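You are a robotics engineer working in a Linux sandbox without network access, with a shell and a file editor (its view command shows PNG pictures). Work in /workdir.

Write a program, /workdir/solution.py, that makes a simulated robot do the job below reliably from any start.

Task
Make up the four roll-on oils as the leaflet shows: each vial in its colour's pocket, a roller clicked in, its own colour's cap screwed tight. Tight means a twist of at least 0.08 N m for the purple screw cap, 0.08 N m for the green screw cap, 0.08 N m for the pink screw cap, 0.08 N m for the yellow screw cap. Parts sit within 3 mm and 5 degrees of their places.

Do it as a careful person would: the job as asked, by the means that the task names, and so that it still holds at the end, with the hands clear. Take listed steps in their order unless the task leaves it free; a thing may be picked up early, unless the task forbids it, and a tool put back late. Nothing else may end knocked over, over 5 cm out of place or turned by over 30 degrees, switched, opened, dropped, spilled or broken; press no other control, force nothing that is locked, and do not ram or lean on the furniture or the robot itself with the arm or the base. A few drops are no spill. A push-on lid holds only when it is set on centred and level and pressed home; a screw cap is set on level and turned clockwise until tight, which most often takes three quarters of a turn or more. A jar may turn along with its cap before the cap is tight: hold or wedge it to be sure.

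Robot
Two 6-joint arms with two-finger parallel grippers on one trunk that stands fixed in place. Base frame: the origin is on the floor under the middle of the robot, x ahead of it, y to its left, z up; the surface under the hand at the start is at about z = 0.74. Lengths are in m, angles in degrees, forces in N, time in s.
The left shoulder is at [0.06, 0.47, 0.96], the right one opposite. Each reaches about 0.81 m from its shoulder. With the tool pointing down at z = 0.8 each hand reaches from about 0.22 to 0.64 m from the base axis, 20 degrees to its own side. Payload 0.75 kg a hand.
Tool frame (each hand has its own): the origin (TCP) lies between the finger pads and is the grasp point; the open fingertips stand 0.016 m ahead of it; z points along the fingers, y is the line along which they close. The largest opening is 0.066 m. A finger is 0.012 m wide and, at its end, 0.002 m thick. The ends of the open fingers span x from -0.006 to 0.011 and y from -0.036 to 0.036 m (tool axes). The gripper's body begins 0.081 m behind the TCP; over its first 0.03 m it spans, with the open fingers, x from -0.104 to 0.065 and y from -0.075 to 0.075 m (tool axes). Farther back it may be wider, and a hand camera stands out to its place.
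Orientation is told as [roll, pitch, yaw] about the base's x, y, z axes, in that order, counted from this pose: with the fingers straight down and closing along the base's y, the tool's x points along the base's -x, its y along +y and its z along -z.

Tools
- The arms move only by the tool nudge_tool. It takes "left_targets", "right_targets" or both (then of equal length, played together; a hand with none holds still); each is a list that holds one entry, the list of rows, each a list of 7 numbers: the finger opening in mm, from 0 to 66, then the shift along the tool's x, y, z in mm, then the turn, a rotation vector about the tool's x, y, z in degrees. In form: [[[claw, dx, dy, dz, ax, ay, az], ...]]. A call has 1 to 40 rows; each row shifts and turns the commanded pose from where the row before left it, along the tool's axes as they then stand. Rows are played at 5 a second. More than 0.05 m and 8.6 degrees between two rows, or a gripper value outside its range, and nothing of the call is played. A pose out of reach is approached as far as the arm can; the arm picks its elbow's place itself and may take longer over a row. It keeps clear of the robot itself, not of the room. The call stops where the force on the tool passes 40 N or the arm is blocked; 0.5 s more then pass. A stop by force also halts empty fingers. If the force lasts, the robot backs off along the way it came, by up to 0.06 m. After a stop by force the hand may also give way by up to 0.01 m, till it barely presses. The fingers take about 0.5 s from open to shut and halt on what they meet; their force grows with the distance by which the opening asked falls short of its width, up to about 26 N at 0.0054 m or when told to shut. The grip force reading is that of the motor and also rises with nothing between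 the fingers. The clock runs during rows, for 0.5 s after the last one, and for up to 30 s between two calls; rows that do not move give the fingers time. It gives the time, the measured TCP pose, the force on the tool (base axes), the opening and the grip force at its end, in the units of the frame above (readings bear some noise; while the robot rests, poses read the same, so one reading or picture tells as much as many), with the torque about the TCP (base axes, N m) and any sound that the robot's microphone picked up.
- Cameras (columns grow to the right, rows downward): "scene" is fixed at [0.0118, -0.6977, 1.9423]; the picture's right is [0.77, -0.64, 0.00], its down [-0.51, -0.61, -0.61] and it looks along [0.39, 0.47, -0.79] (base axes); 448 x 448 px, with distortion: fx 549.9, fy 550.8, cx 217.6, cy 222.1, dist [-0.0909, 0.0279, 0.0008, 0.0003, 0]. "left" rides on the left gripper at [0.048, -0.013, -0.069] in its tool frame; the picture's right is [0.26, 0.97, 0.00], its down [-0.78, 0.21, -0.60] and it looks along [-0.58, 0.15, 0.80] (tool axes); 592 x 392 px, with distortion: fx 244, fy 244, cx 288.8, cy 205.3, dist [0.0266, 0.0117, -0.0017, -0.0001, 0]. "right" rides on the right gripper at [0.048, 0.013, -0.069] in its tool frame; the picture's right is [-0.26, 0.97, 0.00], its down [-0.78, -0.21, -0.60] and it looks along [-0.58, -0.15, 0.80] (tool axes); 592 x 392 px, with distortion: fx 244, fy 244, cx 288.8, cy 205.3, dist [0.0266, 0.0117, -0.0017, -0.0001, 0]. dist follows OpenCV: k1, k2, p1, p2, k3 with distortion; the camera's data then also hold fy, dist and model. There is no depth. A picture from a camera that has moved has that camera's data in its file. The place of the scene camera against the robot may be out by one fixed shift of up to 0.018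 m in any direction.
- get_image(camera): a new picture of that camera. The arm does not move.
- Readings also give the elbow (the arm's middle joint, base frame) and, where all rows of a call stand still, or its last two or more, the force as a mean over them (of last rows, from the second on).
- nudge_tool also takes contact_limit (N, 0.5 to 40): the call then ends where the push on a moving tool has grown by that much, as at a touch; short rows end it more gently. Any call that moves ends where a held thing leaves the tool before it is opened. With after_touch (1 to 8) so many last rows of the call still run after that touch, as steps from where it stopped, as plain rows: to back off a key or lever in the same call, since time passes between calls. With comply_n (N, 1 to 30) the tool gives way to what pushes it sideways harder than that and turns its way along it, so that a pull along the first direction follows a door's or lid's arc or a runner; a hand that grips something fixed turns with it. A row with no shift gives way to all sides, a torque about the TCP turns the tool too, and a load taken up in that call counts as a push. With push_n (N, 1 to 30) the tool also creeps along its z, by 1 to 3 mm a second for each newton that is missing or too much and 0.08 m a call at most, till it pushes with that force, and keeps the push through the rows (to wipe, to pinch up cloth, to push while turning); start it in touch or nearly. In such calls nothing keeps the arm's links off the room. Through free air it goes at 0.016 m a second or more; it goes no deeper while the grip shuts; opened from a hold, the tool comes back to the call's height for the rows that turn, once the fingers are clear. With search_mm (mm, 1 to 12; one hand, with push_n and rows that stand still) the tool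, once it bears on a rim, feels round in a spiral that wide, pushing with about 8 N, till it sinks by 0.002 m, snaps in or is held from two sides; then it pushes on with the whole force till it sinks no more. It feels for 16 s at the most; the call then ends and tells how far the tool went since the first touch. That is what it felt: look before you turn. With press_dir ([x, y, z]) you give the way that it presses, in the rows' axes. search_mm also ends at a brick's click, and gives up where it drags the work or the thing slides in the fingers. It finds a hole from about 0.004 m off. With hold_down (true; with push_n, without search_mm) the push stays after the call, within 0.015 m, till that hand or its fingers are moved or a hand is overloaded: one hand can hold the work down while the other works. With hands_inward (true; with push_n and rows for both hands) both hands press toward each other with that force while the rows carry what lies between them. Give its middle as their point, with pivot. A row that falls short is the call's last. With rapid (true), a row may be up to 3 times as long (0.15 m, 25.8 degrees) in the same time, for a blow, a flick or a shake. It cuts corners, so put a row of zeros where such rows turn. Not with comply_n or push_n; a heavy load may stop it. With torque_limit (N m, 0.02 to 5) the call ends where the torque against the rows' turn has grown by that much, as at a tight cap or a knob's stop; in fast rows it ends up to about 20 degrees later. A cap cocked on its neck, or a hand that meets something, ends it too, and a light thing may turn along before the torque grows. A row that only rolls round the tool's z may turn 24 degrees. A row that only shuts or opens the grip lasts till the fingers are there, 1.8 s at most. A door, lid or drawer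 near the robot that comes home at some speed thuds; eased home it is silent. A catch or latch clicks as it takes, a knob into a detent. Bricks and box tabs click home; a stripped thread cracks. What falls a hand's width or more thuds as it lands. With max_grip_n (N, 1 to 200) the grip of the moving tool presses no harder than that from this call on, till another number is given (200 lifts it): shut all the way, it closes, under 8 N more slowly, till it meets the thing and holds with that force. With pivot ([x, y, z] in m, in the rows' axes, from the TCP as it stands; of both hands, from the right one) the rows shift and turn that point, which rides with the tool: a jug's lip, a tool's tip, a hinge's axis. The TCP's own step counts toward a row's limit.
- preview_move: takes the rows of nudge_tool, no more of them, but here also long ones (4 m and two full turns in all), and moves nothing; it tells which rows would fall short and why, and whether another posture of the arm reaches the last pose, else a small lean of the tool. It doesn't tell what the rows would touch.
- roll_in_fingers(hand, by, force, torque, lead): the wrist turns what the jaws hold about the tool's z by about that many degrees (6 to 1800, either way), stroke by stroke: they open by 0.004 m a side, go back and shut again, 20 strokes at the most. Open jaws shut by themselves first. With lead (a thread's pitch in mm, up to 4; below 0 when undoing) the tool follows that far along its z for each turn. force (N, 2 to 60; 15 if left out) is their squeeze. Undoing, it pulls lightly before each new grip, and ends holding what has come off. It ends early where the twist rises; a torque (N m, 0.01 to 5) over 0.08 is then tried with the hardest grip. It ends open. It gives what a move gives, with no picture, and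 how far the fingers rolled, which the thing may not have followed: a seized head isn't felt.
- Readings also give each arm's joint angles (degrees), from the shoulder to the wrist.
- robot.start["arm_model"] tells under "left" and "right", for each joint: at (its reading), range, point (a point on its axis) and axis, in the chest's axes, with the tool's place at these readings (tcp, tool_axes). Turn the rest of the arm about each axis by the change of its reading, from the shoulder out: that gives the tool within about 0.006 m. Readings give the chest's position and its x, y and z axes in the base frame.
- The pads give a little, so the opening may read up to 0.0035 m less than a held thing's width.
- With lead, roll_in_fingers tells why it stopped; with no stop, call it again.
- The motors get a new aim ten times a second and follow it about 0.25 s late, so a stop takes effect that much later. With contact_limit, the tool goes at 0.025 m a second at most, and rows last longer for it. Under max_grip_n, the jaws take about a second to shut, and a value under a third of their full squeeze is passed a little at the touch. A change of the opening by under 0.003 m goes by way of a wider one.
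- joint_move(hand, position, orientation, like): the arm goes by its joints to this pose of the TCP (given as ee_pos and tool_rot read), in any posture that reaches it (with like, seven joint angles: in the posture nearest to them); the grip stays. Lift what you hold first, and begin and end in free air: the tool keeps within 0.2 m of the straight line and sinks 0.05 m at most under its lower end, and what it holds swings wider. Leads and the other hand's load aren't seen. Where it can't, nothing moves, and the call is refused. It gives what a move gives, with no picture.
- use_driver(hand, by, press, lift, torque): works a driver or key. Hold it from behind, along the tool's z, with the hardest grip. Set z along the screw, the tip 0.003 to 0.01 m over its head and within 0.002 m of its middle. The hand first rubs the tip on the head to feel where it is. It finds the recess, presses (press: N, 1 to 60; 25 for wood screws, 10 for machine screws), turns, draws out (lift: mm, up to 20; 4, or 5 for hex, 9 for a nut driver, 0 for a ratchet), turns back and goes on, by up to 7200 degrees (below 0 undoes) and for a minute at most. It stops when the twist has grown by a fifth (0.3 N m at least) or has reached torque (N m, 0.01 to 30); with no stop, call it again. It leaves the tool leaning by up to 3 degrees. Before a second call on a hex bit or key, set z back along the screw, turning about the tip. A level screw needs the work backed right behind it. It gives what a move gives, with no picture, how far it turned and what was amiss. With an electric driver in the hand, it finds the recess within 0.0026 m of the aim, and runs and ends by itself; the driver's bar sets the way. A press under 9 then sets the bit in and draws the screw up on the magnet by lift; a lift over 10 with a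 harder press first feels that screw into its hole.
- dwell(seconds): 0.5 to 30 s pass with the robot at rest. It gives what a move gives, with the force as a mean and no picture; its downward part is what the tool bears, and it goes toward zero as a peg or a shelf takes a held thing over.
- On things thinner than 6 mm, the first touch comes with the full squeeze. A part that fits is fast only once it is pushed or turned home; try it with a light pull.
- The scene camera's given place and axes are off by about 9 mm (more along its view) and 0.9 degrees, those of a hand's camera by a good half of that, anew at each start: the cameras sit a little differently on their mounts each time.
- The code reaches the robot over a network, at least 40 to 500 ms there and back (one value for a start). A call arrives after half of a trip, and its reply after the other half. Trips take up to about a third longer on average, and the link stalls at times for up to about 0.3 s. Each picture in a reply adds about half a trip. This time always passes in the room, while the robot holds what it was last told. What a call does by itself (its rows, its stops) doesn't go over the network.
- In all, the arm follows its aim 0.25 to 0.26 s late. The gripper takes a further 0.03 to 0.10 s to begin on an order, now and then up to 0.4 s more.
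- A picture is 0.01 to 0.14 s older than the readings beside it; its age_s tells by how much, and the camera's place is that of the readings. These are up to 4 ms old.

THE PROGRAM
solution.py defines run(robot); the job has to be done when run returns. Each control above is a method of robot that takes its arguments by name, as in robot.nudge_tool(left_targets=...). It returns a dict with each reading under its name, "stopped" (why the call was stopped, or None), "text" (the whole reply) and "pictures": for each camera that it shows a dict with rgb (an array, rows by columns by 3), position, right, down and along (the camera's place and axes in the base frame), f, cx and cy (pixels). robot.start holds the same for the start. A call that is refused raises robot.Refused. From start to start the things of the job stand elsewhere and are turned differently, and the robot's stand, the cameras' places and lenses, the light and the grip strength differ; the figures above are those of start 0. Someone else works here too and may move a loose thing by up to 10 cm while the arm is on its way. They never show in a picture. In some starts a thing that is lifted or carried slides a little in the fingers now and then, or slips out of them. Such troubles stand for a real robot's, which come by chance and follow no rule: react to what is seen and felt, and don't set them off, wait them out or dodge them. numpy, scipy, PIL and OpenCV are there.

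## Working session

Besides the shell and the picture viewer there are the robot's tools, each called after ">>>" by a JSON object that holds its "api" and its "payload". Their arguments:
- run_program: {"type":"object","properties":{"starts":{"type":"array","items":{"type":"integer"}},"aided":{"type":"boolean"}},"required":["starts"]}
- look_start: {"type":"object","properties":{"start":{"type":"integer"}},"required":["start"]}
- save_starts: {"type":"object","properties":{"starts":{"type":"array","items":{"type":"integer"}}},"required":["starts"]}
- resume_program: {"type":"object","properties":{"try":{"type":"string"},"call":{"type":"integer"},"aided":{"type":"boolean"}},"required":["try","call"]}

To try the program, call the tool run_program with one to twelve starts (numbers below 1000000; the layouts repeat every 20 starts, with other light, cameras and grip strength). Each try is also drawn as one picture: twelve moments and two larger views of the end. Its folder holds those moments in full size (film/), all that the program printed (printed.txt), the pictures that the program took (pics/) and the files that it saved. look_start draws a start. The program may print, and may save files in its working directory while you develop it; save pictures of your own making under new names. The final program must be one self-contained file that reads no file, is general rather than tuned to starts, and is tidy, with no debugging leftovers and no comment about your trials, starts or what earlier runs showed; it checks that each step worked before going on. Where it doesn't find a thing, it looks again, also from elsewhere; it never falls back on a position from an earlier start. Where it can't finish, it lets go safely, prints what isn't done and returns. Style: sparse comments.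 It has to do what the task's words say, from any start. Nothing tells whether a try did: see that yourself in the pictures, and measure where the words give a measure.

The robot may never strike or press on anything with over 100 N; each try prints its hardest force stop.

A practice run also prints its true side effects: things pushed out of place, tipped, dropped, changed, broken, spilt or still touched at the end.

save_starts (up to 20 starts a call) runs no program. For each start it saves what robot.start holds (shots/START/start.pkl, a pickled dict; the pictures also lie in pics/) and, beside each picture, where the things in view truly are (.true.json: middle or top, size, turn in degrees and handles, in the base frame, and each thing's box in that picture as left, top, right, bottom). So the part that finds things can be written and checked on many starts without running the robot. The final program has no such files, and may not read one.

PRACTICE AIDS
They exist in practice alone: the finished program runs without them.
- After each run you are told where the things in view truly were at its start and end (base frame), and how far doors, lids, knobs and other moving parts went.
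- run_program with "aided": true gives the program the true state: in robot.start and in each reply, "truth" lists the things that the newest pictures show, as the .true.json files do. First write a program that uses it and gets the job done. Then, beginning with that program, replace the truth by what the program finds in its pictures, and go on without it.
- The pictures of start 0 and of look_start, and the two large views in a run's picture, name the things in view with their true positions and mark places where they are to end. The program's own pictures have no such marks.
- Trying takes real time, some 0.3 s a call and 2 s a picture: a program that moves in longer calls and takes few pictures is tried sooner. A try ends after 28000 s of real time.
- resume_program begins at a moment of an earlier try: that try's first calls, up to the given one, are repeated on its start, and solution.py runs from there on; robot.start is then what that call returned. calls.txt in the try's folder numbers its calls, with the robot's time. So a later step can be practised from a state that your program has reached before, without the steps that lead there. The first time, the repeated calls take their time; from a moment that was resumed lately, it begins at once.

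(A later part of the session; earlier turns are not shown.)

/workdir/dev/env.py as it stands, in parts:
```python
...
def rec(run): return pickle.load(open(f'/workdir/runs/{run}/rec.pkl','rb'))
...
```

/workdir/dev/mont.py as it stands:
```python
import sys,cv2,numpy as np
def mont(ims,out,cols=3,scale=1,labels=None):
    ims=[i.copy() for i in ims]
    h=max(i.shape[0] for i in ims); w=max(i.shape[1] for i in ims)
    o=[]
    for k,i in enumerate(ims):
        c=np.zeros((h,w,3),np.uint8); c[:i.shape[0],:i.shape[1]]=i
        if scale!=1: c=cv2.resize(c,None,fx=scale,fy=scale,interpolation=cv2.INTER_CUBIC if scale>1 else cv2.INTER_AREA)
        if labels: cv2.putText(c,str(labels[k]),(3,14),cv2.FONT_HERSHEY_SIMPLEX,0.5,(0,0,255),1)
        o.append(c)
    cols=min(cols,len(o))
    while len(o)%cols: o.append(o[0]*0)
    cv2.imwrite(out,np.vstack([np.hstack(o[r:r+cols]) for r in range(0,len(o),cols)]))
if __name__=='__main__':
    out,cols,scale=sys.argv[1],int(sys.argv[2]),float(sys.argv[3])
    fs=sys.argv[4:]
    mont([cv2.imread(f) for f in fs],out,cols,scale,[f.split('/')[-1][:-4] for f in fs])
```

```bash
cd /workdir && cat dev/p5_job.py; cat dev/tail.py dev/build.py dev/env.py dev/mk.py
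```

```text
# ---------------------------------------------------------------- the job

FINGERTIP = np.array([3.7, 0, 15]) * MM
VIAL_TILT = 25 * DEG
RESTS = {"left": hand_pose([0.38, 0.33, 0.95], -20 * DEG), "right": hand_pose([0.38, -0.36, 0.95], 15 * DEG)}


def aimed(p, yaw, tilt, point=np.zeros(3)):
    """The hand's pose that has this point of the tool frame at p."""
    return hand_pose(p, yaw, tilt) @ pose(-point)


def backed(T, distance):
    return T @ pose(-Z * distance)


def raised(T, z):
    return shifted(T, Z * (z - T[2, 3]))


def levelled(T, z):
    return upright([T[0, 3], T[1, 3], z], heading(T[:3, 0]))


def turned_near(T, yaw):
    """The same square thing, with its x on the face nearest to that heading."""
    return upright(T[:3, 3], yaw + wrap(heading(T[:3, 0]) - yaw, np.pi / 2))


def dragged(block, point, goal):
    """Where the block ends when this point of it is pulled straight to the goal."""
    centre, yaw = block[:3, 3], heading(block[:3, 0])
    for left in range(20, 0, -1):
        lever = rot(Z * yaw) @ point
        pull = (goal - centre - lever) * [1, 1, 0] / left
        slide = (0.1 ** 2 * pull + lever * (lever @ pull)) / (0.1 ** 2 + lever @ lever)
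        centre, yaw = centre + slide, yaw + (lever[0] * slide[1] - lever[1] * slide[0]) / 0.1 ** 2
    return upright(centre, yaw)


class Job:
    def __init__(self, robot):
        self.robot = robot
        self.left, self.right = Arm(robot, "left"), Arm(robot, "right")
        self.block = None
        self.vials, self.rollers, self.caps = set(), set(), set()

    # ------------------------------------------------------------ seeing

    def wake(self, arm):
        arm.resync()
        self.rest(arm)
        best = (0, arm.mount)
        for shift in (0, 0.05, -0.05):
            arm.move(shifted(RESTS[arm.side], X * shift))
            views = []
            for opening in (42 * MM, OPEN):
                arm.set_grip(opening)
                views.append(arm.look())
            best = max(best, calibrate_mount(views, arm.given_mount), key=lambda found: found[0])
            if best[0] > 0.8:
                break
        note("mount", arm.side, best[0], show(gap(arm.given_mount, best[1])))
        arm.mount = best[1]

    def rest(self, arm):
        arm.move(raised(arm.pose, max(arm.pose[2, 3], 0.9)), RESTS[arm.side])

    def seat(self, colour):
        return self.block @ pose(POCKETS[colour] - Z * POCKET_DEPTH)

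    def fitted_parts(self):
        if self.block is None:
            return []
        return ([(VIAL, self.seat(c)) for c in self.vials]
                + [(ROLLER, shifted(self.seat(c), Z * VIAL_HEIGHT)) for c in self.rollers]
                + [(CAP, shifted(self.seat(c), Z * CAP_SEAT)) for c in self.caps])

    def stand(self, view, shape, fit, height, noise, mask, above=-1.0):
        """Calibrates the arm on an upright thing and gives that thing's pose."""
        free = view.fit(shape, fit.pose, LOOSE, mask, (2, 2), above=above)
        T = view.arm.calibrate(view, free, height, noise)
        return view.fit(shape, levelled(T, height), noise, mask, (2, 2), T, above).pose

    def block_guesses(self, view, mask):
        guesses = []
        for height, offset in ((BLOCK_TOP, LABEL), (BLOCK_TOP + 18 * MM, np.zeros(3))):
            spots = {c: view.spots(c, height, 12 * MM, mask) for c in COLOURS}
            for first, second in itertools.combinations(COLOURS, 2):
                span = np.linalg.norm(POCKETS[second] - POCKETS[first])
                for a, b in itertools.product(spots[first], spots[second]):
                    if abs(np.linalg.norm(b - a) - span) < 0.012 + 0.1 * span:
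                        T = upright((a + b) / 2, heading(b - a)) @ pose(-(POCKETS[first] + POCKETS[second]) / 2 - offset)
                        misses = [min([np.linalg.norm(p - apply(T, POCKETS[c] + offset)) for p in spots[c]] + [0.02])
                                  for c in COLOURS]
                        guesses.append((sum(misses), levelled(T, BLOCK_TOP)))
            if not self.vials:
                break
        return [T for _, T in sorted(guesses, key=lambda guess: guess[0])[:5]]

    def see_block(self, view, held=()):
        """Finds the block in a picture, where it was or anywhere else."""
        arm, clear = view.arm, view.mask(held)
        for attempt in range(2):
            guesses = self.block_guesses(view, clear) if attempt else [self.block] * (self.block is not None)
            for guess in guesses:
                known, self.block = self.block, guess
                mask = view.mask([*held, *self.fitted_parts()])
                self.block = known
                prior = arm.prior(view, guess[:3, 3], 15, 1, 0.5, 8)
                fit = view.search(BLOCK, guess, arm.prior(view, guess[:3, 3], 4, 1, 0.5, 2), prior, mask, 4)
                note("  block", attempt, fit.hits, fit.seen, show(gap(guess, fit.pose)))
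                if fit.good(50, 0.75):
                    self.block = levelled(self.stand(view, BLOCK, fit, BLOCK_TOP, spread(20, 0.3, 0.1, 20), mask), BLOCK_TOP)
                    mark(view, "block", [(BLOCK, self.block)], mask)
                    grey = view.median(apply(self.block, np.linspace([-0.1, 0.028, 0], [0.1, 0.028, 0], 40)), mask)
                    if grey is not None and not held and 30 < grey.min() and grey.max() < 235:
                        arm.white = (arm.white * grey.mean() / grey).astype(np.float32)
                    return True
        mark(view, "no block", [], clear)
        return False

    def overview(self, arm, p, distance=0.17):
        """Takes a picture of this place on the table from a pose that the arm reaches."""
        for tilt in np.radians([12, 18, 24, 30, 36, 42, 48]):
            T = backed(hand_pose(p, arm.facing(p), tilt), distance)
            T = shifted(T, T[:3, 0] * 0.015)
            if arm.spare_reach(T) > 0.01:
                break
        arm.move(raised(arm.pose, max(arm.pose[2, 3], 0.89)), raised(T, max(T[2, 3], 0.89)))
        return arm.look()

    def find_block(self, arm):
        places = [[0.57, -0.07], [0.4, -0.07], [0.55, -0.18], [0.55, 0.04], [0.33, -0.17], [0.33, 0.04]]
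        for place in [self.block[:2, 3]] * 1 + places if self.block is not None else places:
            if self.see_block(self.overview(arm, np.r_[place, BLOCK_TOP])):
                return
        raise Trouble("the block is not to be seen")

    # ------------------------------------------------------------ the block

    def spare_room(self, block):
        """By how much a block that stands there is within reach for what is left to do, and on the table."""
        spare = [apply(block, BLOCK.solids[0])[:, 0].min() - 0.215]
        for colour, pocket in POCKETS.items():
            p = apply(block, pocket)
            if colour not in self.vials:
                spare.append(self.left.spare_reach(hand_pose(p + Z * 0.11, heading(block[:3, 1]), VIAL_TILT)))
            spare.append(self.right.spare_reach(hand_pose(p + Z * 0.11, 0)))
        return min(spare)

    def poking(self, p):
        arm = self.right
        poses = (aimed(p, arm.facing(p), tilt, FINGERTIP) for tilt in np.radians(np.arange(4, 41, 4)))
        return next((T for T in poses if arm.spare_reach(backed(T, 0.05)) > 0.004 and arm.spare_reach(T) > 0.004), None)

    def plan_drag(self):
        options = []
        for colour in set(COLOURS) - self.vials:
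            start = apply(self.block, POCKETS[colour])
            if self.poking(start) is not None:
                for x, y in itertools.product(np.arange(0.24, 0.5, 0.015), np.arange(-0.2, 0.05, 0.015)):
                    goal = np.array([x, y, BLOCK_TOP])
                    if colour in ("yellow", "purple") and self.poking(goal) is not None:
                        end = dragged(self.block, POCKETS[colour], goal)
                        options.append((self.spare_room(end) - 0.01 * np.linalg.norm(goal - start), colour, goal))
        if not options:
            raise Trouble("the block is out of reach")
        return max(options, key=lambda option: option[0])

    def bring_block(self):
        """Slides the block by one of its pockets to where both arms can work on it."""
        arm = self.right
        self.find_block(arm)
        for _ in range(5):
            note("block at", self.block[:2, 3], heading(self.block[:3, 0]) / DEG, "spare", self.spare_room(self.block))
            if self.spare_room(self.block) > 0:
                return
            _, colour, goal = self.plan_drag()
            note("drag", _, colour, goal)
            start = apply(self.block, POCKETS[colour])
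            arm.move(backed(self.poking(start), 0.05))
            if not self.see_block(arm.look()):
                self.find_block(arm)
                continue
            if np.linalg.norm(apply(self.block, POCKETS[colour]) - start) > 0.02:
                continue
            start = apply(self.block, POCKETS[colour])
            arm.set_grip(0)
            arm.settle(backed(self.poking(start), 0.008), pace=10 * MM, within=1 * MM)
            start, goal = start - Z * 12 * MM, goal - Z * 12 * MM
            arm.move(self.poking(start), pace=5 * MM, learn=False)
            stops = np.linspace(start, goal, int(np.linalg.norm(goal - start) / 0.04) + 2)[1:]
            arm.haul([self.poking(p) for p in [*stops, goal]])
            self.block = dragged(self.block, POCKETS[colour], apply(arm.pose, FINGERTIP))
            arm.move(backed(arm.pose, 0.05), pace=10 * MM, learn=False)
            arm.set_grip(OPEN)
            self.find_block(arm)
        raise Trouble("the block could not be brought within reach")

    # ------------------------------------------------------------ the vials

    def see_vial(self, view, colour, known=None):
        arm, mask = view.arm, view.mask(self.fitted_parts())
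        guesses = [] if known is None else [known]
        for p in view.spots(colour, BOARD + 38 * MM, 13 * MM, mask, 3):
            away = unit((p - view.camera[:3, 3]) * [1, 1, 0])
            guesses += [upright(np.r_[(p + away * 10 * MM)[:2], BOARD], yaw * DEG) for yaw in (0, 30, 60)]
        best = None
        for guess in guesses:
            p = guess[:3, 3]
            fit = view.search(VIAL, guess, arm.prior(view, p, 3, 1, 0.5, 5), arm.prior(view, p, 15, 3, 0.5, 20), mask, 4)
            if fit.good(45, 0.6) and view.colour_of(VIAL, fit.pose, mask) == colour:
                if best is None or fit.hits * fit.share > best.hits * best.share:
                    best = fit
                if best.good(60, 0.75):
                    break
        if best is None:
            mark(view, "no vial " + colour, [], mask)
            return None
        T = self.stand(view, VIAL, best, BOARD, spread(20, 1.5, 0.5, 20), mask)
        note("  vial", colour, best.hits, best.seen, T[:3, 3] * 1000, heading(T[:3, 0]) / DEG)
        mark(view, "vial " + colour, [(VIAL, T)], mask)
        return levelled(T, T[2, 3])

    def see_held(self, view, shape, held, above=-1.0):
        mask = view.mask()
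        fit = view.search(shape, view.tool @ held, spread(2, 2, 3, 1), spread(4, 4, 8, 4), mask, 8, above)
        note("  held", fit.hits, fit.seen, show(gap(held, inv(view.tool) @ fit.pose)), view.opening)
        mark(view, "held", [(shape, fit.pose)], mask)
        return inv(view.tool) @ fit.pose

    def put_vial(self, colour, vial):
        arm = self.left
        grasp = None
        for back in (0.07, 0.035):
            vial = turned_near(vial, arm.facing(vial[:3, 3]))
            grasp = aimed(apply(vial, Z * 41 * MM), heading(vial[:3, 0]), VIAL_TILT, np.array([3, 0, 8]) * MM)
            arm.grip = 46 * MM
            arm.move(backed(grasp, back))
            vial = self.see_vial(arm.look(), colour, vial)
        vial = turned_near(vial, arm.facing(vial[:3, 3]))
        grasp = aimed(apply(vial, Z * 41 * MM), heading(vial[:3, 0]), VIAL_TILT, np.array([3, 0, 8]) * MM)
        arm.settle(backed(grasp, 0.02), grasp, pace=8 * MM, within=0.6 * MM)
        held = inv(arm.pose) @ vial
        arm.set_grip(0, 6)
        note("grip", arm.opening, arm.reading("gripper_force"))
        arm.move(shifted(arm.pose, Z * 0.088), pace=15 * MM)
        held = self.see_held(arm.look(), VIAL, held)

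        def over(height):
            return self.block @ pose(POCKETS[colour] + Z * height, rot(Z * np.pi / 2)) @ inv(held)

        for height in (0.06, 0.02, 0.005):
            arm.move(over(height), pace=25 * MM if height > 0.05 else 8 * MM)
            view = arm.look()
            held = self.see_held(view, VIAL, held)
            self.see_block(view, [(VIAL, view.tool @ held)])
            note("over", height, show(gap(over(height), arm.pose)))
        arm.move(over(-POCKET_DEPTH), pace=3 * MM, learn=False)
        note("in", show(gap(over(-POCKET_DEPTH), arm.pose)), arm.reading("contact_force"))
        view = arm.look()
        held = self.see_held(view, VIAL, held, BLOCK_TOP + 1 * MM)
        arm.set_grip(34 * MM)
        self.vials.add(colour)
        arm.move(backed(arm.pose, 0.06), pace=10 * MM)
        view = arm.look()
        self.see_block(view)
        fit = view.fit(VIAL, self.seat(colour), spread(3, 5, 2, 3), view.mask(), above=BLOCK_TOP + 1 * MM)
        note("seated", colour, fit.hits, fit.seen, show(gap(self.seat(colour), fit.pose)))
        mark(view, "seated", [(VIAL, fit.pose)], None)
        arm.move(raised(arm.pose, 0.9))

    # ------------------------------------------------------------ rollers and caps

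    def see_round(self, view, shape, colour, height, known=None):
        arm, mask = view.arm, view.mask(self.fitted_parts())
        middle = shape.solids[-1][:, 2].max() * 0.6
        spots = view.spots(colour, height + middle, shape.solids[0][:, 0].max(), mask, 8)
        found = []
        for p in ([] if known is None else [known[:3, 3]]) + spots:
            guess = upright(np.r_[p[:2], height])
            fit = view.search(shape, guess, arm.prior(view, p, 2, 1, 0.5, 1), arm.prior(view, p, 10, 2, 0.5, 1), mask, 3)
            note("   round", colour, p * 1000, fit.hits, fit.seen, show(gap(guess, fit.pose)))
            if fit.good(25, 0.75) and (colour == "white" or view.colour_of(shape, fit.pose, mask) == colour):
                found.append(fit)
                if known is not None:
                    break
        mark(view, colour, [(shape, f.pose) for f in found], mask)
        if not found:
            return None
        fit = max(found, key=lambda f: f.pose[1, 3]) if colour == "white" else found[0]
        if shape is CAP:
            return levelled(self.stand(view, CAP, fit, height, spread(20, 1.5, 1, 1), mask), height)
        return levelled(view.fit(shape, levelled(fit.pose, height), spread(10, 0.7, 0.3, 1), mask, (2, 2), fit.pose).pose, height)

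    def see_neck(self, view, colour, held):
        self.see_block(view, held)
        seat = self.seat(colour)
        mask = view.mask(held)
        fit = view.fit(VIAL, seat, spread(0.5, 0.3, 0.3, 1), mask, (3, 2, 2), above=BLOCK_TOP + 1 * MM)
        note("  neck", fit.hits, fit.seen, show(gap(seat, fit.pose)))
        mark(view, "neck", [(VIAL, fit.pose)], mask)
        return apply(fit.pose, Z * VIAL_HEIGHT)

    def put_roller(self, colour):
        arm = self.right
        view = self.overview(arm, np.array([0.58, -0.39, BAR]), 0.14)
        for c in COLOURS:
            self.see_round(view, CAP, c, BOARD)
        roller = self.see_round(view, ROLLER, "white", BAR)

        def grasp():
            return aimed(apply(roller, Z * 3.5 * MM), arm.facing(roller[:3, 3]), 10 * DEG, FINGERTIP)

        arm.grip = 36 * MM
        for back in (0.05, 0.02):
            arm.move(backed(grasp(), back))
            roller = self.see_round(arm.look(), ROLLER, "white", BAR, roller)
        arm.settle(grasp(), pace=5 * MM)
        held = inv(arm.pose) @ upright(roller[:3, 3], arm.facing(roller[:3, 3]))
        mark(arm.look(), "around", [(ROLLER, roller)], None)
        arm.set_grip(0, 6)
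        note("grip", arm.opening, arm.reading("gripper_force"))
        arm.move(shifted(arm.pose, Z * 0.02), pace=5 * MM)
        held = self.see_held(arm.look(), ROLLER, held)
        arm.move(raised(arm.pose, 0.885))
        neck = apply(self.seat(colour), Z * VIAL_HEIGHT)

        def over(height):
            return upright(neck + Z * height, arm.facing(neck)) @ inv(held)

        for height in (0.045, 0.02, 0.013):
            arm.move(over(height), pace=25 * MM if height > 0.04 else 6 * MM)
            view = arm.look()
            held = self.see_held(view, ROLLER, held)
            neck = self.see_neck(view, colour, [(ROLLER, view.tool @ held)])
            note("over", height, show(gap(over(height), arm.pose)))
        arm.move(over(0.002), pace=2 * MM, learn=False)
        note("in", show(gap(over(0), arm.pose)), arm.reading("contact_force"), arm.reply["text"][-200:])
        self.see_held(arm.look(), ROLLER, held)
        for force in (8, 14, 20, 26):
            arm.press(force)
            note("press", force, show(gap(over(0), arm.pose)), arm.reading("mean force"), [k for k in arm.reply if not k.startswith(("left", "right"))], arm.reply.get("sound"), arm.reply["text"][-150:])
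            self.see_held(arm.look(), ROLLER, held)
        arm.relax()
        arm.set_grip(30 * MM)
        self.rollers.add(colour)
        arm.move(shifted(arm.pose, Z * 0.025), pace=8 * MM, learn=False)
        view = arm.look()
        neck = self.see_neck(view, colour, [])
        fit = view.search(ROLLER, upright(neck), spread(1, 2, 1, 1), spread(0.5, 5, 2, 1), view.mask())
        note("roller", fit.hits, fit.seen, show(gap(upright(neck), fit.pose)))
        mark(view, "roller in", [(ROLLER, fit.pose)], None)
        arm.move(raised(arm.pose, 0.89))

    def do(self):
        self.wake(self.left)
        self.wake(self.right)
        self.bring_block()
        self.rest(self.right)
        self.find_block(self.left)
        for colour in ("yellow", "green", "purple", "pink"):
            vial = self.see_vial(self.overview(self.left, np.array([0.575, 0.25, 0.785])), colour)
            self.put_vial(colour, vial)
        self.rest(self.left)
        self.find_block(self.right)
        note("checkpoint", checkpoint(self, "vials"))
        self.put_roller("purple")


def run(robot):
    Job(robot).do()


# ---- debugging tail
import pickle, traceback, os, time as _time
np.set_printoptions(precision=2, suppress=True, linewidth=200)
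REC, NOTES, MARKS = [], [], []
def show(g): return np.r_[g[:3] / MM, g[3:] / DEG].round(2)
def show3(g): return np.r_[g[:1] / MM, g[1:] / DEG].round(2)
def note(*a, level=1):
    NOTES.append('%s%4d %s' % ('.' if level > 1 else ' ', len(REC), ' '.join(('%.4g' % x) if isinstance(x, float) else str(x) for x in a)))
def mark(view, title, items, mask):
    o = np.clip(view.image[:, :, ::-1], 0, 255).astype(np.uint8).copy()
    if mask is not None: o[(mask > 0) & (cv2.erode(mask, np.ones((3, 3))) == 0)] = (255, 255, 0)
    o = cv2.resize(o, None, fx=2, fy=2, interpolation=cv2.INTER_CUBIC)
    for sh, T in items:
        for q in view.project(apply(T, sh.edges(apply(inv(T), view.camera[:3, 3]))[:, :3])):
            if abs(q).max() < 2000: cv2.circle(o, tuple(((q + .5) * 2 - .5).round().astype(int).tolist()), 1, (255, 0, 0), -1)
    MARKS.append(('m%04d_%d_%s.jpg' % (len(REC), len(MARKS), title.replace(' ', '_')), cv2.imencode('.jpg', o)[1].tobytes()))
STATES = {}
BASE = 0
def checkpoint(job, name):
    import copy
    arm = lambda a: {k: (dict(v.__dict__) if k == 'chain' else {x: y for x, y in v.items() if x != 'pictures'} if k == 'reply' else v) for k, v in a.__dict__.items() if k != 'robot'}
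    STATES[name] = copy.deepcopy((BASE + len(REC), {k: v for k, v in job.__dict__.items() if k not in ('robot', 'left', 'right')}, arm(job.left), arm(job.right)))
    return name, BASE + len(REC)
def restore(robot):
    global BASE
    import base64
    BASE, j, l, r = pickle.loads(base64.b64decode(STATE))
    job = Job.__new__(Job); job.__dict__.update(j); job.robot = robot
    for side, d in (('left', l), ('right', r)):
        a = Arm.__new__(Arm); a.__dict__.update(d); a.robot = robot
        a.chain = Chain.__new__(Chain); a.chain.__dict__.update(d['chain']); setattr(job, side, a)
    return job
class Recorder:
    def __init__(s, robot): s._r = robot; s.start = robot.start; s.Refused = robot.Refused
    def __getattr__(s, name):
        f = getattr(s._r, name)
        def call(**kw):
            r = f(**kw); REC.append((name, kw, r)); return r
        return call
_run = run
def run(robot):
    try:
        (globals().get('experiment') or _run)(Recorder(robot))
    except Exception:
        note(traceback.format_exc()); print(traceback.format_exc()[-700:])
    finally:
        open('notes.txt', 'w').write('\n'.join(NOTES) + '\n')
        pickle.dump((robot.start, REC), open('rec.pkl', 'wb'))
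        pickle.dump(STATES, open('states.pkl', 'wb'))
        pickle.dump(MARKS, open('marks.pkl', 'wb'))
import sys,glob,re
src=''.join(open(f).read() for f in sorted(glob.glob('/workdir/dev/p[1-9]_*.py')))
if 'final' in sys.argv:
    src=''.join(l for l in src.splitlines(True) if not re.match(r'\s*(note|mark)\(',l))
else:
    src+=open('/workdir/dev/tail.py').read()
    for a in sys.argv[1:]:
        if ':' in a:
            import pickle,base64
            run,name=a.split(':'); st=pickle.load(open(f'/workdir/runs/{run}/states.pkl','rb'))[name]
            src+='\nSTATE = %r\n'%base64.b64encode(pickle.dumps(st)); print('resume at call',st[0])
        else: src+=open(a).read()
compile(src,'solution.py','exec')
open('/workdir/solution.py','w').write(src); print(len(src.splitlines()),'lines')
import sys,pickle,json,glob,os
sys.path.insert(0,'/workdir/dev')
from tools import bgr,zoom,mont,pic
for f in sorted(glob.glob('/workdir/dev/p[1-9]_*.py')): exec(compile(open(f).read(),f,'exec'))
exec(open('/workdir/dev/tail.py').read())
def rec(run): return pickle.load(open(f'/workdir/runs/{run}/rec.pkl','rb'))
def truth(r,n): return [t for t in r.get('truth',[]) if n in t['name']]
import sys,pickle,cv2,numpy as np,re,glob
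sys.path.insert(0,'/workdir/dev')
from mont import mont
# mk.py run pattern cols scale [x0 y0 x1 y1]
ims=[];lab=[]
for run in sorted(glob.glob('/workdir/runs/'+sys.argv[1])):
    for n,b in pickle.load(open(run+'/marks.pkl','rb')):
        if re.search(sys.argv[2],n):
            i=cv2.imdecode(np.frombuffer(b,np.uint8),1)
            if len(sys.argv)>5:
                x0,y0,x1,y1=[2*int(a) for a in sys.argv[5:9]]; i=i[y0:y1,x0:x1]
            ims.append(i); lab.append(run.split('start')[-1]+' '+n[:-4])
print(len(ims)); mont(ims[:36],'/workdir/my/a.png',int(sys.argv[3]),float(sys.argv[4]),lab)
```

```bash
cd /workdir && cat > dev/d1.py <<'E'
from env import *
st,R=rec('015_start13')
for i in range(150,len(R)):
    n,kw,r=R[i]
    if n!='get_image':
        t=r['text']
        print(i+1,n,[k for k in r if not k.startswith(('left','right'))], '|', [l for l in t.split('\n') if not l.startswith(('left','right','chest','time','truth'))][:4])
print(R[165][2]['text'][:3000])
E
cd dev && python3 d1.py | cut -c1-400; cat b3.py; tail -40 ../runs/015_start13/notes.txt | cut -c1-250
```

```text
151 nudge_tool ['stopped', 'text', 'time', 'chest position', 'chest axes', 'truth', 'pictures'] | []
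152 nudge_tool ['stopped', 'text', 'time', 'chest position', 'chest axes', 'truth', 'pictures'] | []
154 nudge_tool ['stopped', 'text', 'time', 'chest position', 'chest axes', 'truth', 'pictures'] | []
155 nudge_tool ['stopped', 'text', 'time', 'chest position', 'chest axes', 'truth', 'pictures'] | []
157 nudge_tool ['stopped', 'text', 'time', 'chest position', 'chest axes', 'truth', 'pictures'] | []
159 nudge_tool ['stopped', 'text', 'time', 'chest position', 'chest axes', 'truth', 'pictures'] | []
161 nudge_tool ['stopped', 'text', 'time', 'chest position', 'chest axes', 'truth', 'pictures'] | []
163 nudge_tool ['stopped', 'text', 'time', 'chest position', 'chest axes', 'truth', 'pictures'] | []
165 nudge_tool ['stopped', 'text', 'time', 'chest position', 'chest axes', 'truth', 'pictures'] | []
167 nudge_tool ['stopped', 'text', 'time', 'chest position', 'chest axes', 'truth', 'pictures'] | []
169 nudge_tool ['stopped', 'text', 'time', 'chest position', 'chest axes', 'truth', 'pictures'] | []
171 nudge_tool ['stopped', 'text', 'time', 'chest position', 'chest axes', 'truth', 'pictures'] | []
172 nudge_tool ['stopped', 'text', 'time', 'chest position', 'chest axes', 'truth', 'pictures'] | []
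173 nudge_tool ['stopped', 'text', 'time', 'chest position', 'chest axes', 'truth', 'pictures'] | []
175 nudge_tool ['stopped', 'text', 'time', 'chest position', 'chest axes', 'truth', 'pictures'] | []
taken
exec(open('/workdir/dev/off.py').read())
from scipy.optimize import least_squares
from scipy.spatial import cKDTree
M=pickle.load(open('my/M.pkl','rb'))
rng=np.random.default_rng(0)
class V:
    def __init__(s,p,sp=1.5):
        s.p=p; s.sp=sp
        b0,b1,b2,b3,w,top,cz,nr,cr,w2=p
        s.solids=[solid((cr,0.3,12),(cr,top,12)),solid((.3,b0,w),(.3,b3,w)),solid((11.5,top),(nr,cz)),solid((nr,cz),(nr,71.7))]
    def edges(s,eye):
        b0,b1,b2,b3,w,top,cz,nr,cr,w2=s.p
        rows=[outline(s.solids,eye,(DARKER,ANY,DARKER,DARKER),s.sp*MM)]
        for out in (X,Y,-X,-Y):
            if unit(eye-out*12*MM-Z*30*MM)@out>0.2:
                half=np.cross(Z,out)*11*MM
                for z,up,c,ww in zip((b0,b1,b2,b3),(1,1,-1,-1),(BRIGHTER,WHITER,WHITER,BRIGHTER),(w,w2,w2,w)):
                    m=(out*ww+Z*z)*MM
                    rows.append(line(m-half,m+half,int(16/s.sp),Z*up,c))
        return np.vstack(rows)
def multi(v,sh,G,prior,n=16,sd=4,tl=2):
    m=v.mask()
    return max((v.fit(sh,G,prior,m,(8,6,4,3,2,2),start=stepped(G,rng.normal(size=6)*np.r_[[sd*MM]*3,[tl*DEG]*3])) for _ in range(n)),key=lambda f:f.hits)
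p=np.array([18,31.5,38.5,51,12.3,54,59,7.5,1.5,12.4])
D=[]
for s in (0,3,9,10,13,15,17):
    L=load(f'007_start{s}')
    A=OffArm(L['start'],'left'); A.mount=M[s,'left']
    for n in ('Lv2','Lv1'):
        v=A.view(L[n]); t=truth(L['start'],'lemon')[0]; G=upright(np.array(t['centre'])-Z*.036,t['yaw']*DEG)
        f=multi(v,V(p),G,spread(8,8,4,4)); D.append([v,G,f.pose]); print(s,n,f.hits,f.seen,end='; ')
for it in range(4):
    E=[]
    for d in D:
        v,G,T=d; f=v.fit(V(p),G,spread(8,8,4,4),v.mask(),(3,2,2),start=T); d[2]=T=f.pose
        cam=v.camera; model=V(p).edges(apply(inv(T),cam[:3,3])); Tc=inv(cam)@T
        off,sl,found,seen=v.match(model,Tc,2,v.mask())
        at,slp=v.lens.slopes(apply(Tc,model[:,:3])); al=unit(np.einsum('nij,nj->ni',slp,model[:,3:6]@Tc[:3,:3].T)); nr=al[:,::-1]*[-1,1]
        nr*=np.sign(np.einsum('ni,nij,nj->n',nr,slp,sl))[:,None]
        E.append(((at+off[:,None]*nr)[found],nr[found],cam))
    def res1(pp,i,st):
        v,G,T=D[i]; e,nr,cam=E[i]; T=stepped(T,st*np.r_[[MM]*3,[DEG]*3])
        m=V(pp,.5).edges(apply(inv(T),cam[:3,3])); q=v.lens.project(apply(inv(cam)@T,m[:,:3]))
        j=cKDTree(q).query(e)[1]; return ((e-q[j])*nr).sum(1)
    H=np.eye(10)*1e-2; g=np.zeros(10)
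    for i in range(len(D)):
        r=res1(p,i,np.zeros(6)); w=1/(1+(r/.4)**2)
        J=np.stack([(res1(p+e[:10]*.15,i,e[10:]*.15)-res1(p-e[:10]*.15,i,-e[10:]*.15))/.3 for e in np.eye(16)],1)
        J=np.clip(J,-5,5)
        h=J.T@(J*w[:,None])+np.diag([0]*10+[.01]*6); b=-J.T@(w*r)
        k=np.linalg.solve(h[10:,10:],np.c_[h[10:,:10],b[10:]])
        H+=h[:10,:10]-h[:10,10:]@k[:,:10]; g+=b[:10]-h[:10,10:]@k[:,10]
    p=p+np.clip(np.linalg.solve(H,g),-1,1); print('\n',p,end='')
ims=[]
for v,G,T in D:
    f=v.fit(V(p),G,spread(8,8,4,4),v.mask(),(3,2,2),start=T); print(f.hits,f.seen,show(gap(G,f.pose))); c=v.project(apply(f.pose,Z*.04))
    ims.append(draw(v,[(V(p),f.pose)],None,4,(c[0]-50,c[1]-75,c[0]+50,c[1]+85)))
mont(ims[:8:2],'my/a.png',4,1)
. 157 move right miss [-0.85  0.44 -0.35  0.16 -0.02  0.02] [-0.07  0.1  -0.27 -0.05  0.3  -0.08] [ 1.  1.  1. -1. -1.  1.] [ 0.03 -0.    0.05 -0.12 -0.06  0.05]
  158   held 32 39 [ 0.65  0.61 -0.53 -2.93  4.27  0.39] 0.0138
  158   block 0 54 54 [-0.04  0.17  0.34  0.24 -0.14 -0.26]
  158    calibrate right miss [-0.37 -0.31  0.1 ] sd [1.01 0.62 0.51] [0.89 0.67 0.54] offsets [ 0.    0.2  -0.14 -1.92  0.09 -1.83]
  158   neck 90 108 [ 0.66  0.64  0.   -0.09  0.09  0.41]
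  158 over 0.02 [ 0.42  1.55 -0.39 -1.2   5.2   0.31]
. 159 move right miss [-0.72  0.02 -0.28  0.04  0.07 -0.03] [-0.04  0.05 -0.14 -0.06  0.07 -0.06] [ 1. -1.  1. -1. -1.  1.] [ 0.01  0.03 -0.03 -0.13  0.03  0.03]
  160   held 31 41 [ 0.04  0.29 -0.02 -3.02  0.72  2.03] 0.0138
  160   block 0 54 54 [ 0.19  0.05 -0.3   0.09 -0.04  0.02]
  160    calibrate right miss [ 0.47 -0.2   0.09] sd [0.89 0.63 0.43] [0.77 0.58 0.46] offsets [ 0.    0.17 -0.13 -1.88  0.17 -2.05]
  160   neck 89 106 [ 0.69  0.64  0.08 -0.09  0.1   0.36]
  160 over 0.013 [-0.11  0.52 -0.17  2.    3.05 -0.85]
. 161 move right miss [-0.14 -0.25  1.09  0.07 -0.03 -0.18] [-0.01  0.16 -0.08  0.05 -0.06 -0.22] [ 1.  1.  1. -1. -1.  1.] [-0.    0.04 -0.07 -0.15  0.05  0.01]
  161 in [-0.14 -0.25  3.09  0.07 -0.03 -0.18] [-0.4 -0.5  0.3] t_elbow: [0.195, -0.2869, 1.1651]
right joints allow a turn about the tool's z of: [150.0, -190.0]
chest position: [0.0, 0.0002, 0.9598]
chest axes: [[1.0, 0.0, 0.0], [0.0, 1.0, 0.0], [0.0, 0.0, 1.0]]
  162   held 30 39 [ 0.5   0.05 -0.49  0.62  2.21 -0.85] 0.0138
  163 press 8 [-0.45 -0.14  2.18  0.13  0.04 -0.14] [-0.16 -0.43  1.01] ['stopped', 'text', 'time', 'chest position', 'chest axes', 'truth', 'pictures'] None ow a turn about the tool's z of: [150.0, -190.0]
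chest position: [0.0, 0.0002, 0.9598]
chest axes: [[1.0, 0.0, 0.0], [0.0, 1.0, 0.0], [0.0, 0.0, 1.0]]
  164   held 31 40 [ 0.65  0.17 -0.76  0.72  2.63 -0.74] 0.0138
  165 press 14 [-2.65 -0.14 -1.85  0.01  0.52 -0.14] [-1.56 -1.34  7.97] ['stopped', 'text', 'time', 'chest position', 'chest axes', 'truth', 'pictures'] None e tool's z of: [150.0, -190.0]
chest position: [-0.0001, 0.0002, 0.9598]
chest axes: [[1.0, 0.0, 0.0001], [0.0, 1.0, -0.0001], [-0.0001, 0.0001, 1.0]]
  166   held 33 66 [-4.89 -2.36 19.01  5.85 18.26 -6.23] 0.0138
  167 press 20 [-2.66  0.39 -2.54  0.11  0.31 -0.26] [ 1.79  2.47 18.9 ] ['stopped', 'text', 'time', 'chest position', 'chest axes', 'truth', 'pictures'] None bout the tool's z of: [150.0, -190.0]
chest position: [-0.0002, 0.0002, 0.9598]
chest axes: [[1.0, 0.0, 0.0003], [0.0, 1.0, 0.0], [-0.0003, 0.0, 1.0]]
  168   held 34 62 [-4.65 -2.16 18.25  4.59 17.27 -5.84] 0.0138
  169 press 26 [-2.57  0.8  -2.64  0.27  0.18 -0.36] [-0.56 -0.87 24.66] ['stopped', 'text', 'time', 'chest position', 'chest axes', 'truth', 'pictures'] None bout the tool's z of: [150.0, -190.0]
chest position: [-0.0003, 0.0002, 0.9598]
chest axes: [[1.0, 0.0, 0.0003], [0.0, 1.0, 0.0], [-0.0003, 0.0, 1.0]]
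  170   held 24 35 [ 3.8   0.04 -5.11  2.31 -6.13  1.29] 0.0137
. 173 move right miss [-0.83 -1.05 -0.82 -0.14 -0.18 -0.06] [-0.1   0.15 -0.48  0.44  0.22 -0.44] [ 0. -1. -1.  1.  1. -1.] [-0.    0.04 -0.07 -0.15  0.05  0.01]
  174   block 0 52 52 [ 0.2   0.04 -0.15  0.06 -0.07 -0.03]
  174    calibrate right miss [ 0.17 -0.11  0.08] sd [0.7  0.51 0.34] [0.88 0.66 0.54] offsets [ 0.    0.16 -0.13 -1.83  0.2  -2.21]
  174   neck 55 111 [-0.91 -0.38 -0.25  0.21  0.03  0.  ]
  174 roller 52 66 [0.52 0.09 3.28 0.59 0.27 0.09]
. 175 move right miss [-0.48 -0.74 -0.61 -0.02 -0.13 -0.15] [-0.06  0.12 -0.38  0.29  0.22 -0.41] [ 0. -1. -1.  1.  1. -1.] [-0.    0.04 -0.07 -0.15  0.05  0.01]
```

```bash
cd /workdir && cat > dev/d1.py <<'E'
from env import *
st,R=rec('015_start13')
for i in (160,162,164,166,168):
    print(i+1,repr(R[i][2]['text'])[:1300]); print([ (t['name'],t['centre']) for t in R[i][2].get('truth',[]) if 'roller' in t['name']])
print(json.dumps(R[174][2]['truth'],default=str)[:3000])
E
cd dev && python3 d1.py; cat ../runs/015_start13/printed.txt | tail -30; cat replay.py tools.py
```

```text
161 "time: 309.7\nleft_ee_pos: [0.3801, 0.3342, 0.9497]\nleft_tool_rot: [0.8, -0.3, -24.3]\nleft_contact_force: [-0.1, 0.0, 0.2]\nleft_torque: [-0.03, 0.03, -0.02]\nleft_opening: 0.0342\nleft_gripper_force: 0.2\nleft_joint angles: [23.5, 1.5, 0.0, 109.9, -0.9, 68.4, -0.5]\nleft_elbow: [0.122, 0.4439, 1.2535]\nright_ee_pos: [0.4283, -0.0448, 0.847]\nright_tool_rot: [-11.5, -20.0, 49.4]\nright_contact_force: [-0.4, -0.5, 0.3]\nright_torque: [-0.05, -0.02, -0.02]\nright_opening: 0.0138\nright_gripper_force: 25.1\nright_joint angles: [53.7, 37.0, 0.0, 79.3, -18.1, 46.0, 16.8]\nright_elbow: [0.195, -0.2869, 1.1651]\nright joints allow a turn about the tool's z of: [150.0, -190.0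]\nchest position: [0.0, 0.0002, 0.9598]\nchest axes: [[1.0, 0.0, 0.0], [0.0, 1.0, 0.0], [0.0, 0.0, 1.0]]"
[('roller ball', [0.43, -0.04, 0.833]), ('roller ball', [0.599, -0.372, 0.764]), ('roller ball', [0.593, -0.422, 0.764]), ('roller ball', [0.587, -0.471, 0.764]), ('roller board', [0.547, -0.391, 0.751])]
163 "time: 312.3\nleft_ee_pos: [0.38, 0.3342, 0.9497]\nleft_tool_rot: [0.8, -0.3, -24.3]\nleft_contact_force: [0.4, 0.1, -0.6]\nleft_mean force: [0.62, -0.14, 0.01]\nleft_torque: [0.0, 0.0, -0.01]\nleft_opening: 0.0342\nleft_gripper_force: 0.0\nleft_joint angles: [23.5, 1.5, 0.0, 109.9, -0.9, 68.4, -0.5]\nleft_elbow: [0.122, 0.4439, 1.2535]\nright_ee_pos: [0.428, -0.0447, 0.8461]\nright_tool_rot: [-11.4, -20.0, 49.4]\nright_contact_force: [-0.8, 0.1, 1.5]\nright_mean force: [-0.16, -0.43, 1.01]\nright_torque: [0.07, -0.07, 0.05]\nright_opening: 0.0138\nright_gripper_force: 24.9\nright_joint angles: [53.7, 37.0, 0.0, 79.4, -18.0, 46.0, 16.8]\nright_elbow: [0.195, -0.2869, 1.1651]\nright joints allow a turn about the tool's z of: [150.0, -190.0]\nchest position: [0.0, 0.0002, 0.9598]\nchest axes: [[1.0, 0.0, 0.0], [0.0, 1.0, 0.0], [0.0, 0.0, 1.0]]"
[('roller ball', [0.43, -0.04, 0.832]), ('roller ball', [0.599, -0.372, 0.764]), ('roller ball', [0.593, -0.422, 0.764]), ('roller ball', [0.587, -0.471, 0.764]), ('roller board', [0.547, -0.391, 0.751])]
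165 "time: 314.9\nleft_ee_pos: [0.38, 0.3342, 0.9497]\nleft_tool_rot: [0.8, -0.3, -24.3]\nleft_contact_force: [0.4, -0.4, 0.4]\nleft_mean force: [0.33, -0.1, -0.22]\nleft_torque: [0.02, 0.0, -0.03]\nleft_opening: 0.0342\nleft_gripper_force: 0.0\nleft_joint angles: [23.5, 1.5, 0.0, 109.9, -0.9, 68.4, -0.5]\nleft_elbow: [0.122, 0.4439, 1.2535]\nright_ee_pos: [0.4258, -0.0447, 0.8421]\nright_tool_rot: [-11.1, -19.6, 49.3]\nright_contact_force: [-1.5, -1.9, 8.0]\nright_mean force: [-1.56, -1.34, 7.97]\nright_torque: [0.07, -0.05, 0.03]\nright_opening: 0.0138\nright_gripper_force: 24.6\nright_joint angles: [53.7, 37.3, 0.0, 79.5, -17.6, 45.9, 16.7]\nright_elbow: [0.1958, -0.2833, 1.1626]\nright joints allow a turn about the tool's z of: [150.0, -190.0]\nchest position: [-0.0001, 0.0002, 0.9598]\nchest axes: [[1.0, 0.0, 0.0001], [0.0, 1.0, -0.0001], [-0.0001, 0.0001, 1.0]]"
[('roller ball', [0.427, -0.041, 0.828]), ('roller ball', [0.599, -0.372, 0.764]), ('roller ball', [0.593, -0.422, 0.764]), ('roller ball', [0.587, -0.471, 0.764]), ('roller board', [0.547, -0.391, 0.751])]
167 "time: 317.6\nleft_ee_pos: [0.38, 0.3342, 0.9498]\nleft_tool_rot: [0.8, -0.3, -24.3]\nleft_contact_force: [0.3, -0.2, 0.2]\nleft_mean force: [0.18, -0.07, -0.03]\nleft_torque: [-0.02, 0.01, 0.0]\nleft_opening: 0.0342\nleft_gripper_force: 0.1\nleft_joint angles: [23.5, 1.5, 0.0, 109.9, -0.9, 68.4, -0.5]\nleft_elbow: [0.122, 0.4439, 1.2535]\nright_ee_pos: [0.4258, -0.0442, 0.8414]\nright_tool_rot: [-11.2, -19.8, 49.2]\nright_contact_force: [1.7, 1.1, 18.5]\nright_mean force: [1.79, 2.47, 18.9]\nright_torque: [-0.04, 0.07, -0.01]\nright_opening: 0.0138\nright_gripper_force: 24.9\nright_joint angles: [53.8, 37.4, 0.0, 79.6, -18.0, 45.5, 17.3]\nright_elbow: [0.194, -0.2859, 1.162]\nright joints allow a turn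 about the tool's z of: [150.0, -190.0]\nchest position: [-0.0002, 0.0002, 0.9598]\nchest axes: [[1.0, 0.0, 0.0003], [0.0, 1.0, 0.0], [-0.0003, 0.0, 1.0]]"
[('roller ball', [0.427, -0.04, 0.828]), ('roller ball', [0.599, -0.372, 0.764]), ('roller ball', [0.593, -0.422, 0.764]), ('roller ball', [0.587, -0.471, 0.764]), ('roller board', [0.547, -0.391, 0.751])]
169 "time: 320.2\nleft_ee_pos: [0.38, 0.3342, 0.9498]\nleft_tool_rot: [0.8, -0.3, -24.3]\nleft_contact_force: [0.4, -0.4, 0.0]\nleft_mean force: [0.4, 0.03, -0.2]\nleft_torque: [0.03, -0.03, -0.01]\nleft_opening: 0.0342\nleft_gripper_force: 0.2\nleft_joint angles: [23.5, 1.4, 0.0, 109.9, -0.9, 68.4, -0.5]\nleft_elbow: [0.122, 0.4439, 1.2535]\nright_ee_pos: [0.4259, -0.0438, 0.8413]\nright_tool_rot: [-11.2, -20.0, 49.1]\nright_contact_force: [-0.4, -1.3, 25.1]\nright_mean force: [-0.56, -0.87, 24.66]\nright_torque: [0.08, -0.06, -0.02]\nright_opening: 0.0137\nright_gripper_force: 24.8\nright_joint angles: [53.9, 37.4, 0.0, 79.7, -18.1, 45.3, 17.4]\nright_elbow: [0.194, -0.2859, 1.162]\nright joints allow a turn about the tool's z of: [150.0, -190.0]\nchest position: [-0.0003, 0.0002, 0.9598]\nchest axes: [[1.0, 0.0, 0.0003], [0.0, 1.0, 0.0], [-0.0003, 0.0, 1.0]]"
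[('roller ball', [0.427, -0.039, 0.828]), ('roller ball', [0.599, -0.372, 0.764]), ('roller ball', [0.593, -0.422, 0.764]), ('roller ball', [0.587, -0.471, 0.764]), ('roller board', [0.547, -0.391, 0.751])]
[{"name": "slate filling block", "centre": [0.358, -0.066, 0.754], "size": [0.224, 0.072, 0.028], "yaw": -154.0, "tilt": 0, "foot_top_z": [0.74, 0.768]}, {"name": "lavender oil vial", "centre": [0.435, -0.038, 0.788], "size": [0.024, 0.024, 0.072], "yaw": -154.0, "tilt": 0, "foot_top_z": [0.752, 0.824]}, {"name": "mint oil vial", "centre": [0.386, -0.061, 0.788], "size": [0.024, 0.024, 0.072], "yaw": -154.0, "tilt": 0, "foot_top_z": [0.752, 0.824]}, {"name": "rose oil vial", "centre": [0.336, -0.085, 0.788], "size": [0.024, 0.024, 0.072], "yaw": -154.0, "tilt": 0, "foot_top_z": [0.752, 0.824]}, {"name": "lemon oil vial", "centre": [0.288, -0.108, 0.788], "size": [0.024, 0.024, 0.072], "yaw": -155.0, "tilt": 0, "foot_top_z": [0.752, 0.824]}, {"name": "roller ball", "centre": [0.435, -0.038, 0.828], "size": [0.015, 0.015, 0.023], "yaw": -77.0, "tilt": 0, "foot_top_z": [0.816, 0.839]}, {"name": "purple screw cap", "centre": [0.514, -0.413, 0.763], "size": [0.023, 0.023, 0.03], "yaw": -97.0, "tilt": 0, "foot_top_z": [0.748, 0.778]}, {"name": "roller ball", "centre": [0.599, -0.372, 0.764], "size": [0.015, 0.015, 0.023], "yaw": -97.0, "tilt": 0, "foot_top_z": [0.753, 0.776]}, {"name": "green screw cap", "centre": [0.526, -0.31, 0.763], "size": [0.023, 0.023, 0.03], "yaw": -97.0, "tilt": 0, "foot_top_z": [0.748, 0.778]}, {"name": "roller ball", "centre": [0.593, -0.422, 0.764], "size": [0.015, 0.015, 0.023], "yaw": -97.0, "tilt": 0, "foot_top_z": [0.753, 0.776]}, {"name": "pink screw cap", "centre": [0.507, -0.465, 0.763], "size": [0.023, 0.023, 0.03], "yaw": -97.0, "tilt":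 0, "foot_top_z": [0.748, 0.778]}, {"name": "roller ball", "centre": [0.587, -0.471, 0.764], "size": [0.015, 0.015, 0.023], "yaw": -97.0, "tilt": 0, "foot_top_z": [0.753, 0.776]}, {"name": "yellow screw cap", "centre": [0.52, -0.361, 0.763], "size": [0.023, 0.023, 0.03], "yaw": -97.0, "tilt": 0, "foot_top_z": [0.748, 0.778]}, {"name": "oil bottle board", "centre": [0.564, 0.245, 0.744], "size": [0.22, 0.17, 0.008], "yaw": -99.0, "tilt": 0, "foot_top_z": [0.74, 0.748]}, {"name": "roll-on set leaflet", "centre": [0.776, -0.131, 0.873], "size": [0.42, 0.193, 0.265], "yaw": -86.0, "tilt": 0, "foot_top_z": [0.74, 1.005]}, {"name": "roller board", "centre": [0.547, -0.391, 0.751], "size": [0.22, 0.17, 0.022], "yaw": -97.0, "tilt": 0, "foot_top_z": [0.74, 0.762]}]
exec(open('/workdir/dev/env.py').read())
class End(BaseException): pass
class Fake:
    class Refused(Exception): pass
    def __init__(s,run,upto=None,hook=None): s.start,s.R=rec(run); s.k=0; s.upto=upto or len(s.R); s.hook=hook
    def __getattr__(s,name):
        def call(**kw):
            if s.k>=s.upto: raise End()
            n,k,r=s.R[s.k]
            if n!=name: print('diverged at',s.k,n,name); raise End()
            s.k+=1; return r
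        return call
def commands(run,side):
    """tracked commanded pose after each call"""
    st,R=rec(run); T=None; out=[]
    for n,kw,r in R:
        if n=='joint_move' and kw['hand']==side: T=pose(kw['position'],Rotation.from_euler('xyz',kw['orientation'],degrees=True).as_matrix()@DOWN)
        for row in kw.get(side+'_targets',[[]])[0]: T=T@pose(np.array(row[1:4])*MM,rot(np.array(row[4:])*DEG))
        out.append(T)
    return out
def rd(r,side): return pose(r[side+'_ee_pos'],Rotation.from_euler('xyz',r[side+'_tool_rot'],degrees=True).as_matrix()@DOWN)
import numpy as np, cv2, pickle, json, sys
from scipy.spatial.transform import Rotation as Rot
sys.path.insert(0,'/workdir/dev')
from mont import mont
np.set_printoptions(precision=4, suppress=True, linewidth=200)
def camK(p): return np.array([[p['f'],0,p['cx']],[0,p.get('fy',p['f']),p['cy']],[0,0,1.]])
def camR(p):
    R=np.stack([p['right'],p['down'],p['along']],1); u,s,v=np.linalg.svd(R); return u@v
def proj(p,X,R=None,t=None):
    R=camR(p) if R is None else R; t=np.array(p['position']) if t is None else t
    Xc=(np.asarray(X,float).reshape(-1,3)-t)@R
    return cv2.projectPoints(Xc,np.zeros(3),np.zeros(3),camK(p),np.array(p['dist'],float))[0][:,0]
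def bgr(p): return np.ascontiguousarray(p['rgb'][:,:,::-1])
def zoom(im,x0,y0,x1,y1,s,grid=10):
    c=cv2.resize(im[y0:y1,x0:x1],None,fx=s,fy=s,interpolation=cv2.INTER_CUBIC)
    if grid:
        for x in range((x0//grid+1)*grid,x1,grid):
            X=int((x-x0+.5)*s); cv2.line(c,(X,0),(X,5),(255,0,0)); 
            if x%(2*grid)==0: cv2.putText(c,str(x),(X-10,16),0,0.35,(255,0,0))
        for y in range((y0//grid+1)*grid,y1,grid):
            Y=int((y-y0+.5)*s); cv2.line(c,(0,Y),(5,Y),(255,0,0)); 
            if y%(2*grid)==0: cv2.putText(c,str(y),(6,Y+4),0,0.35,(255,0,0))
    return c
def load(run): return dict(pickle.load(open(f'/workdir/runs/{run}/log.pkl','rb')))
def pic(r): return list(r['pictures'].values())[0]
```

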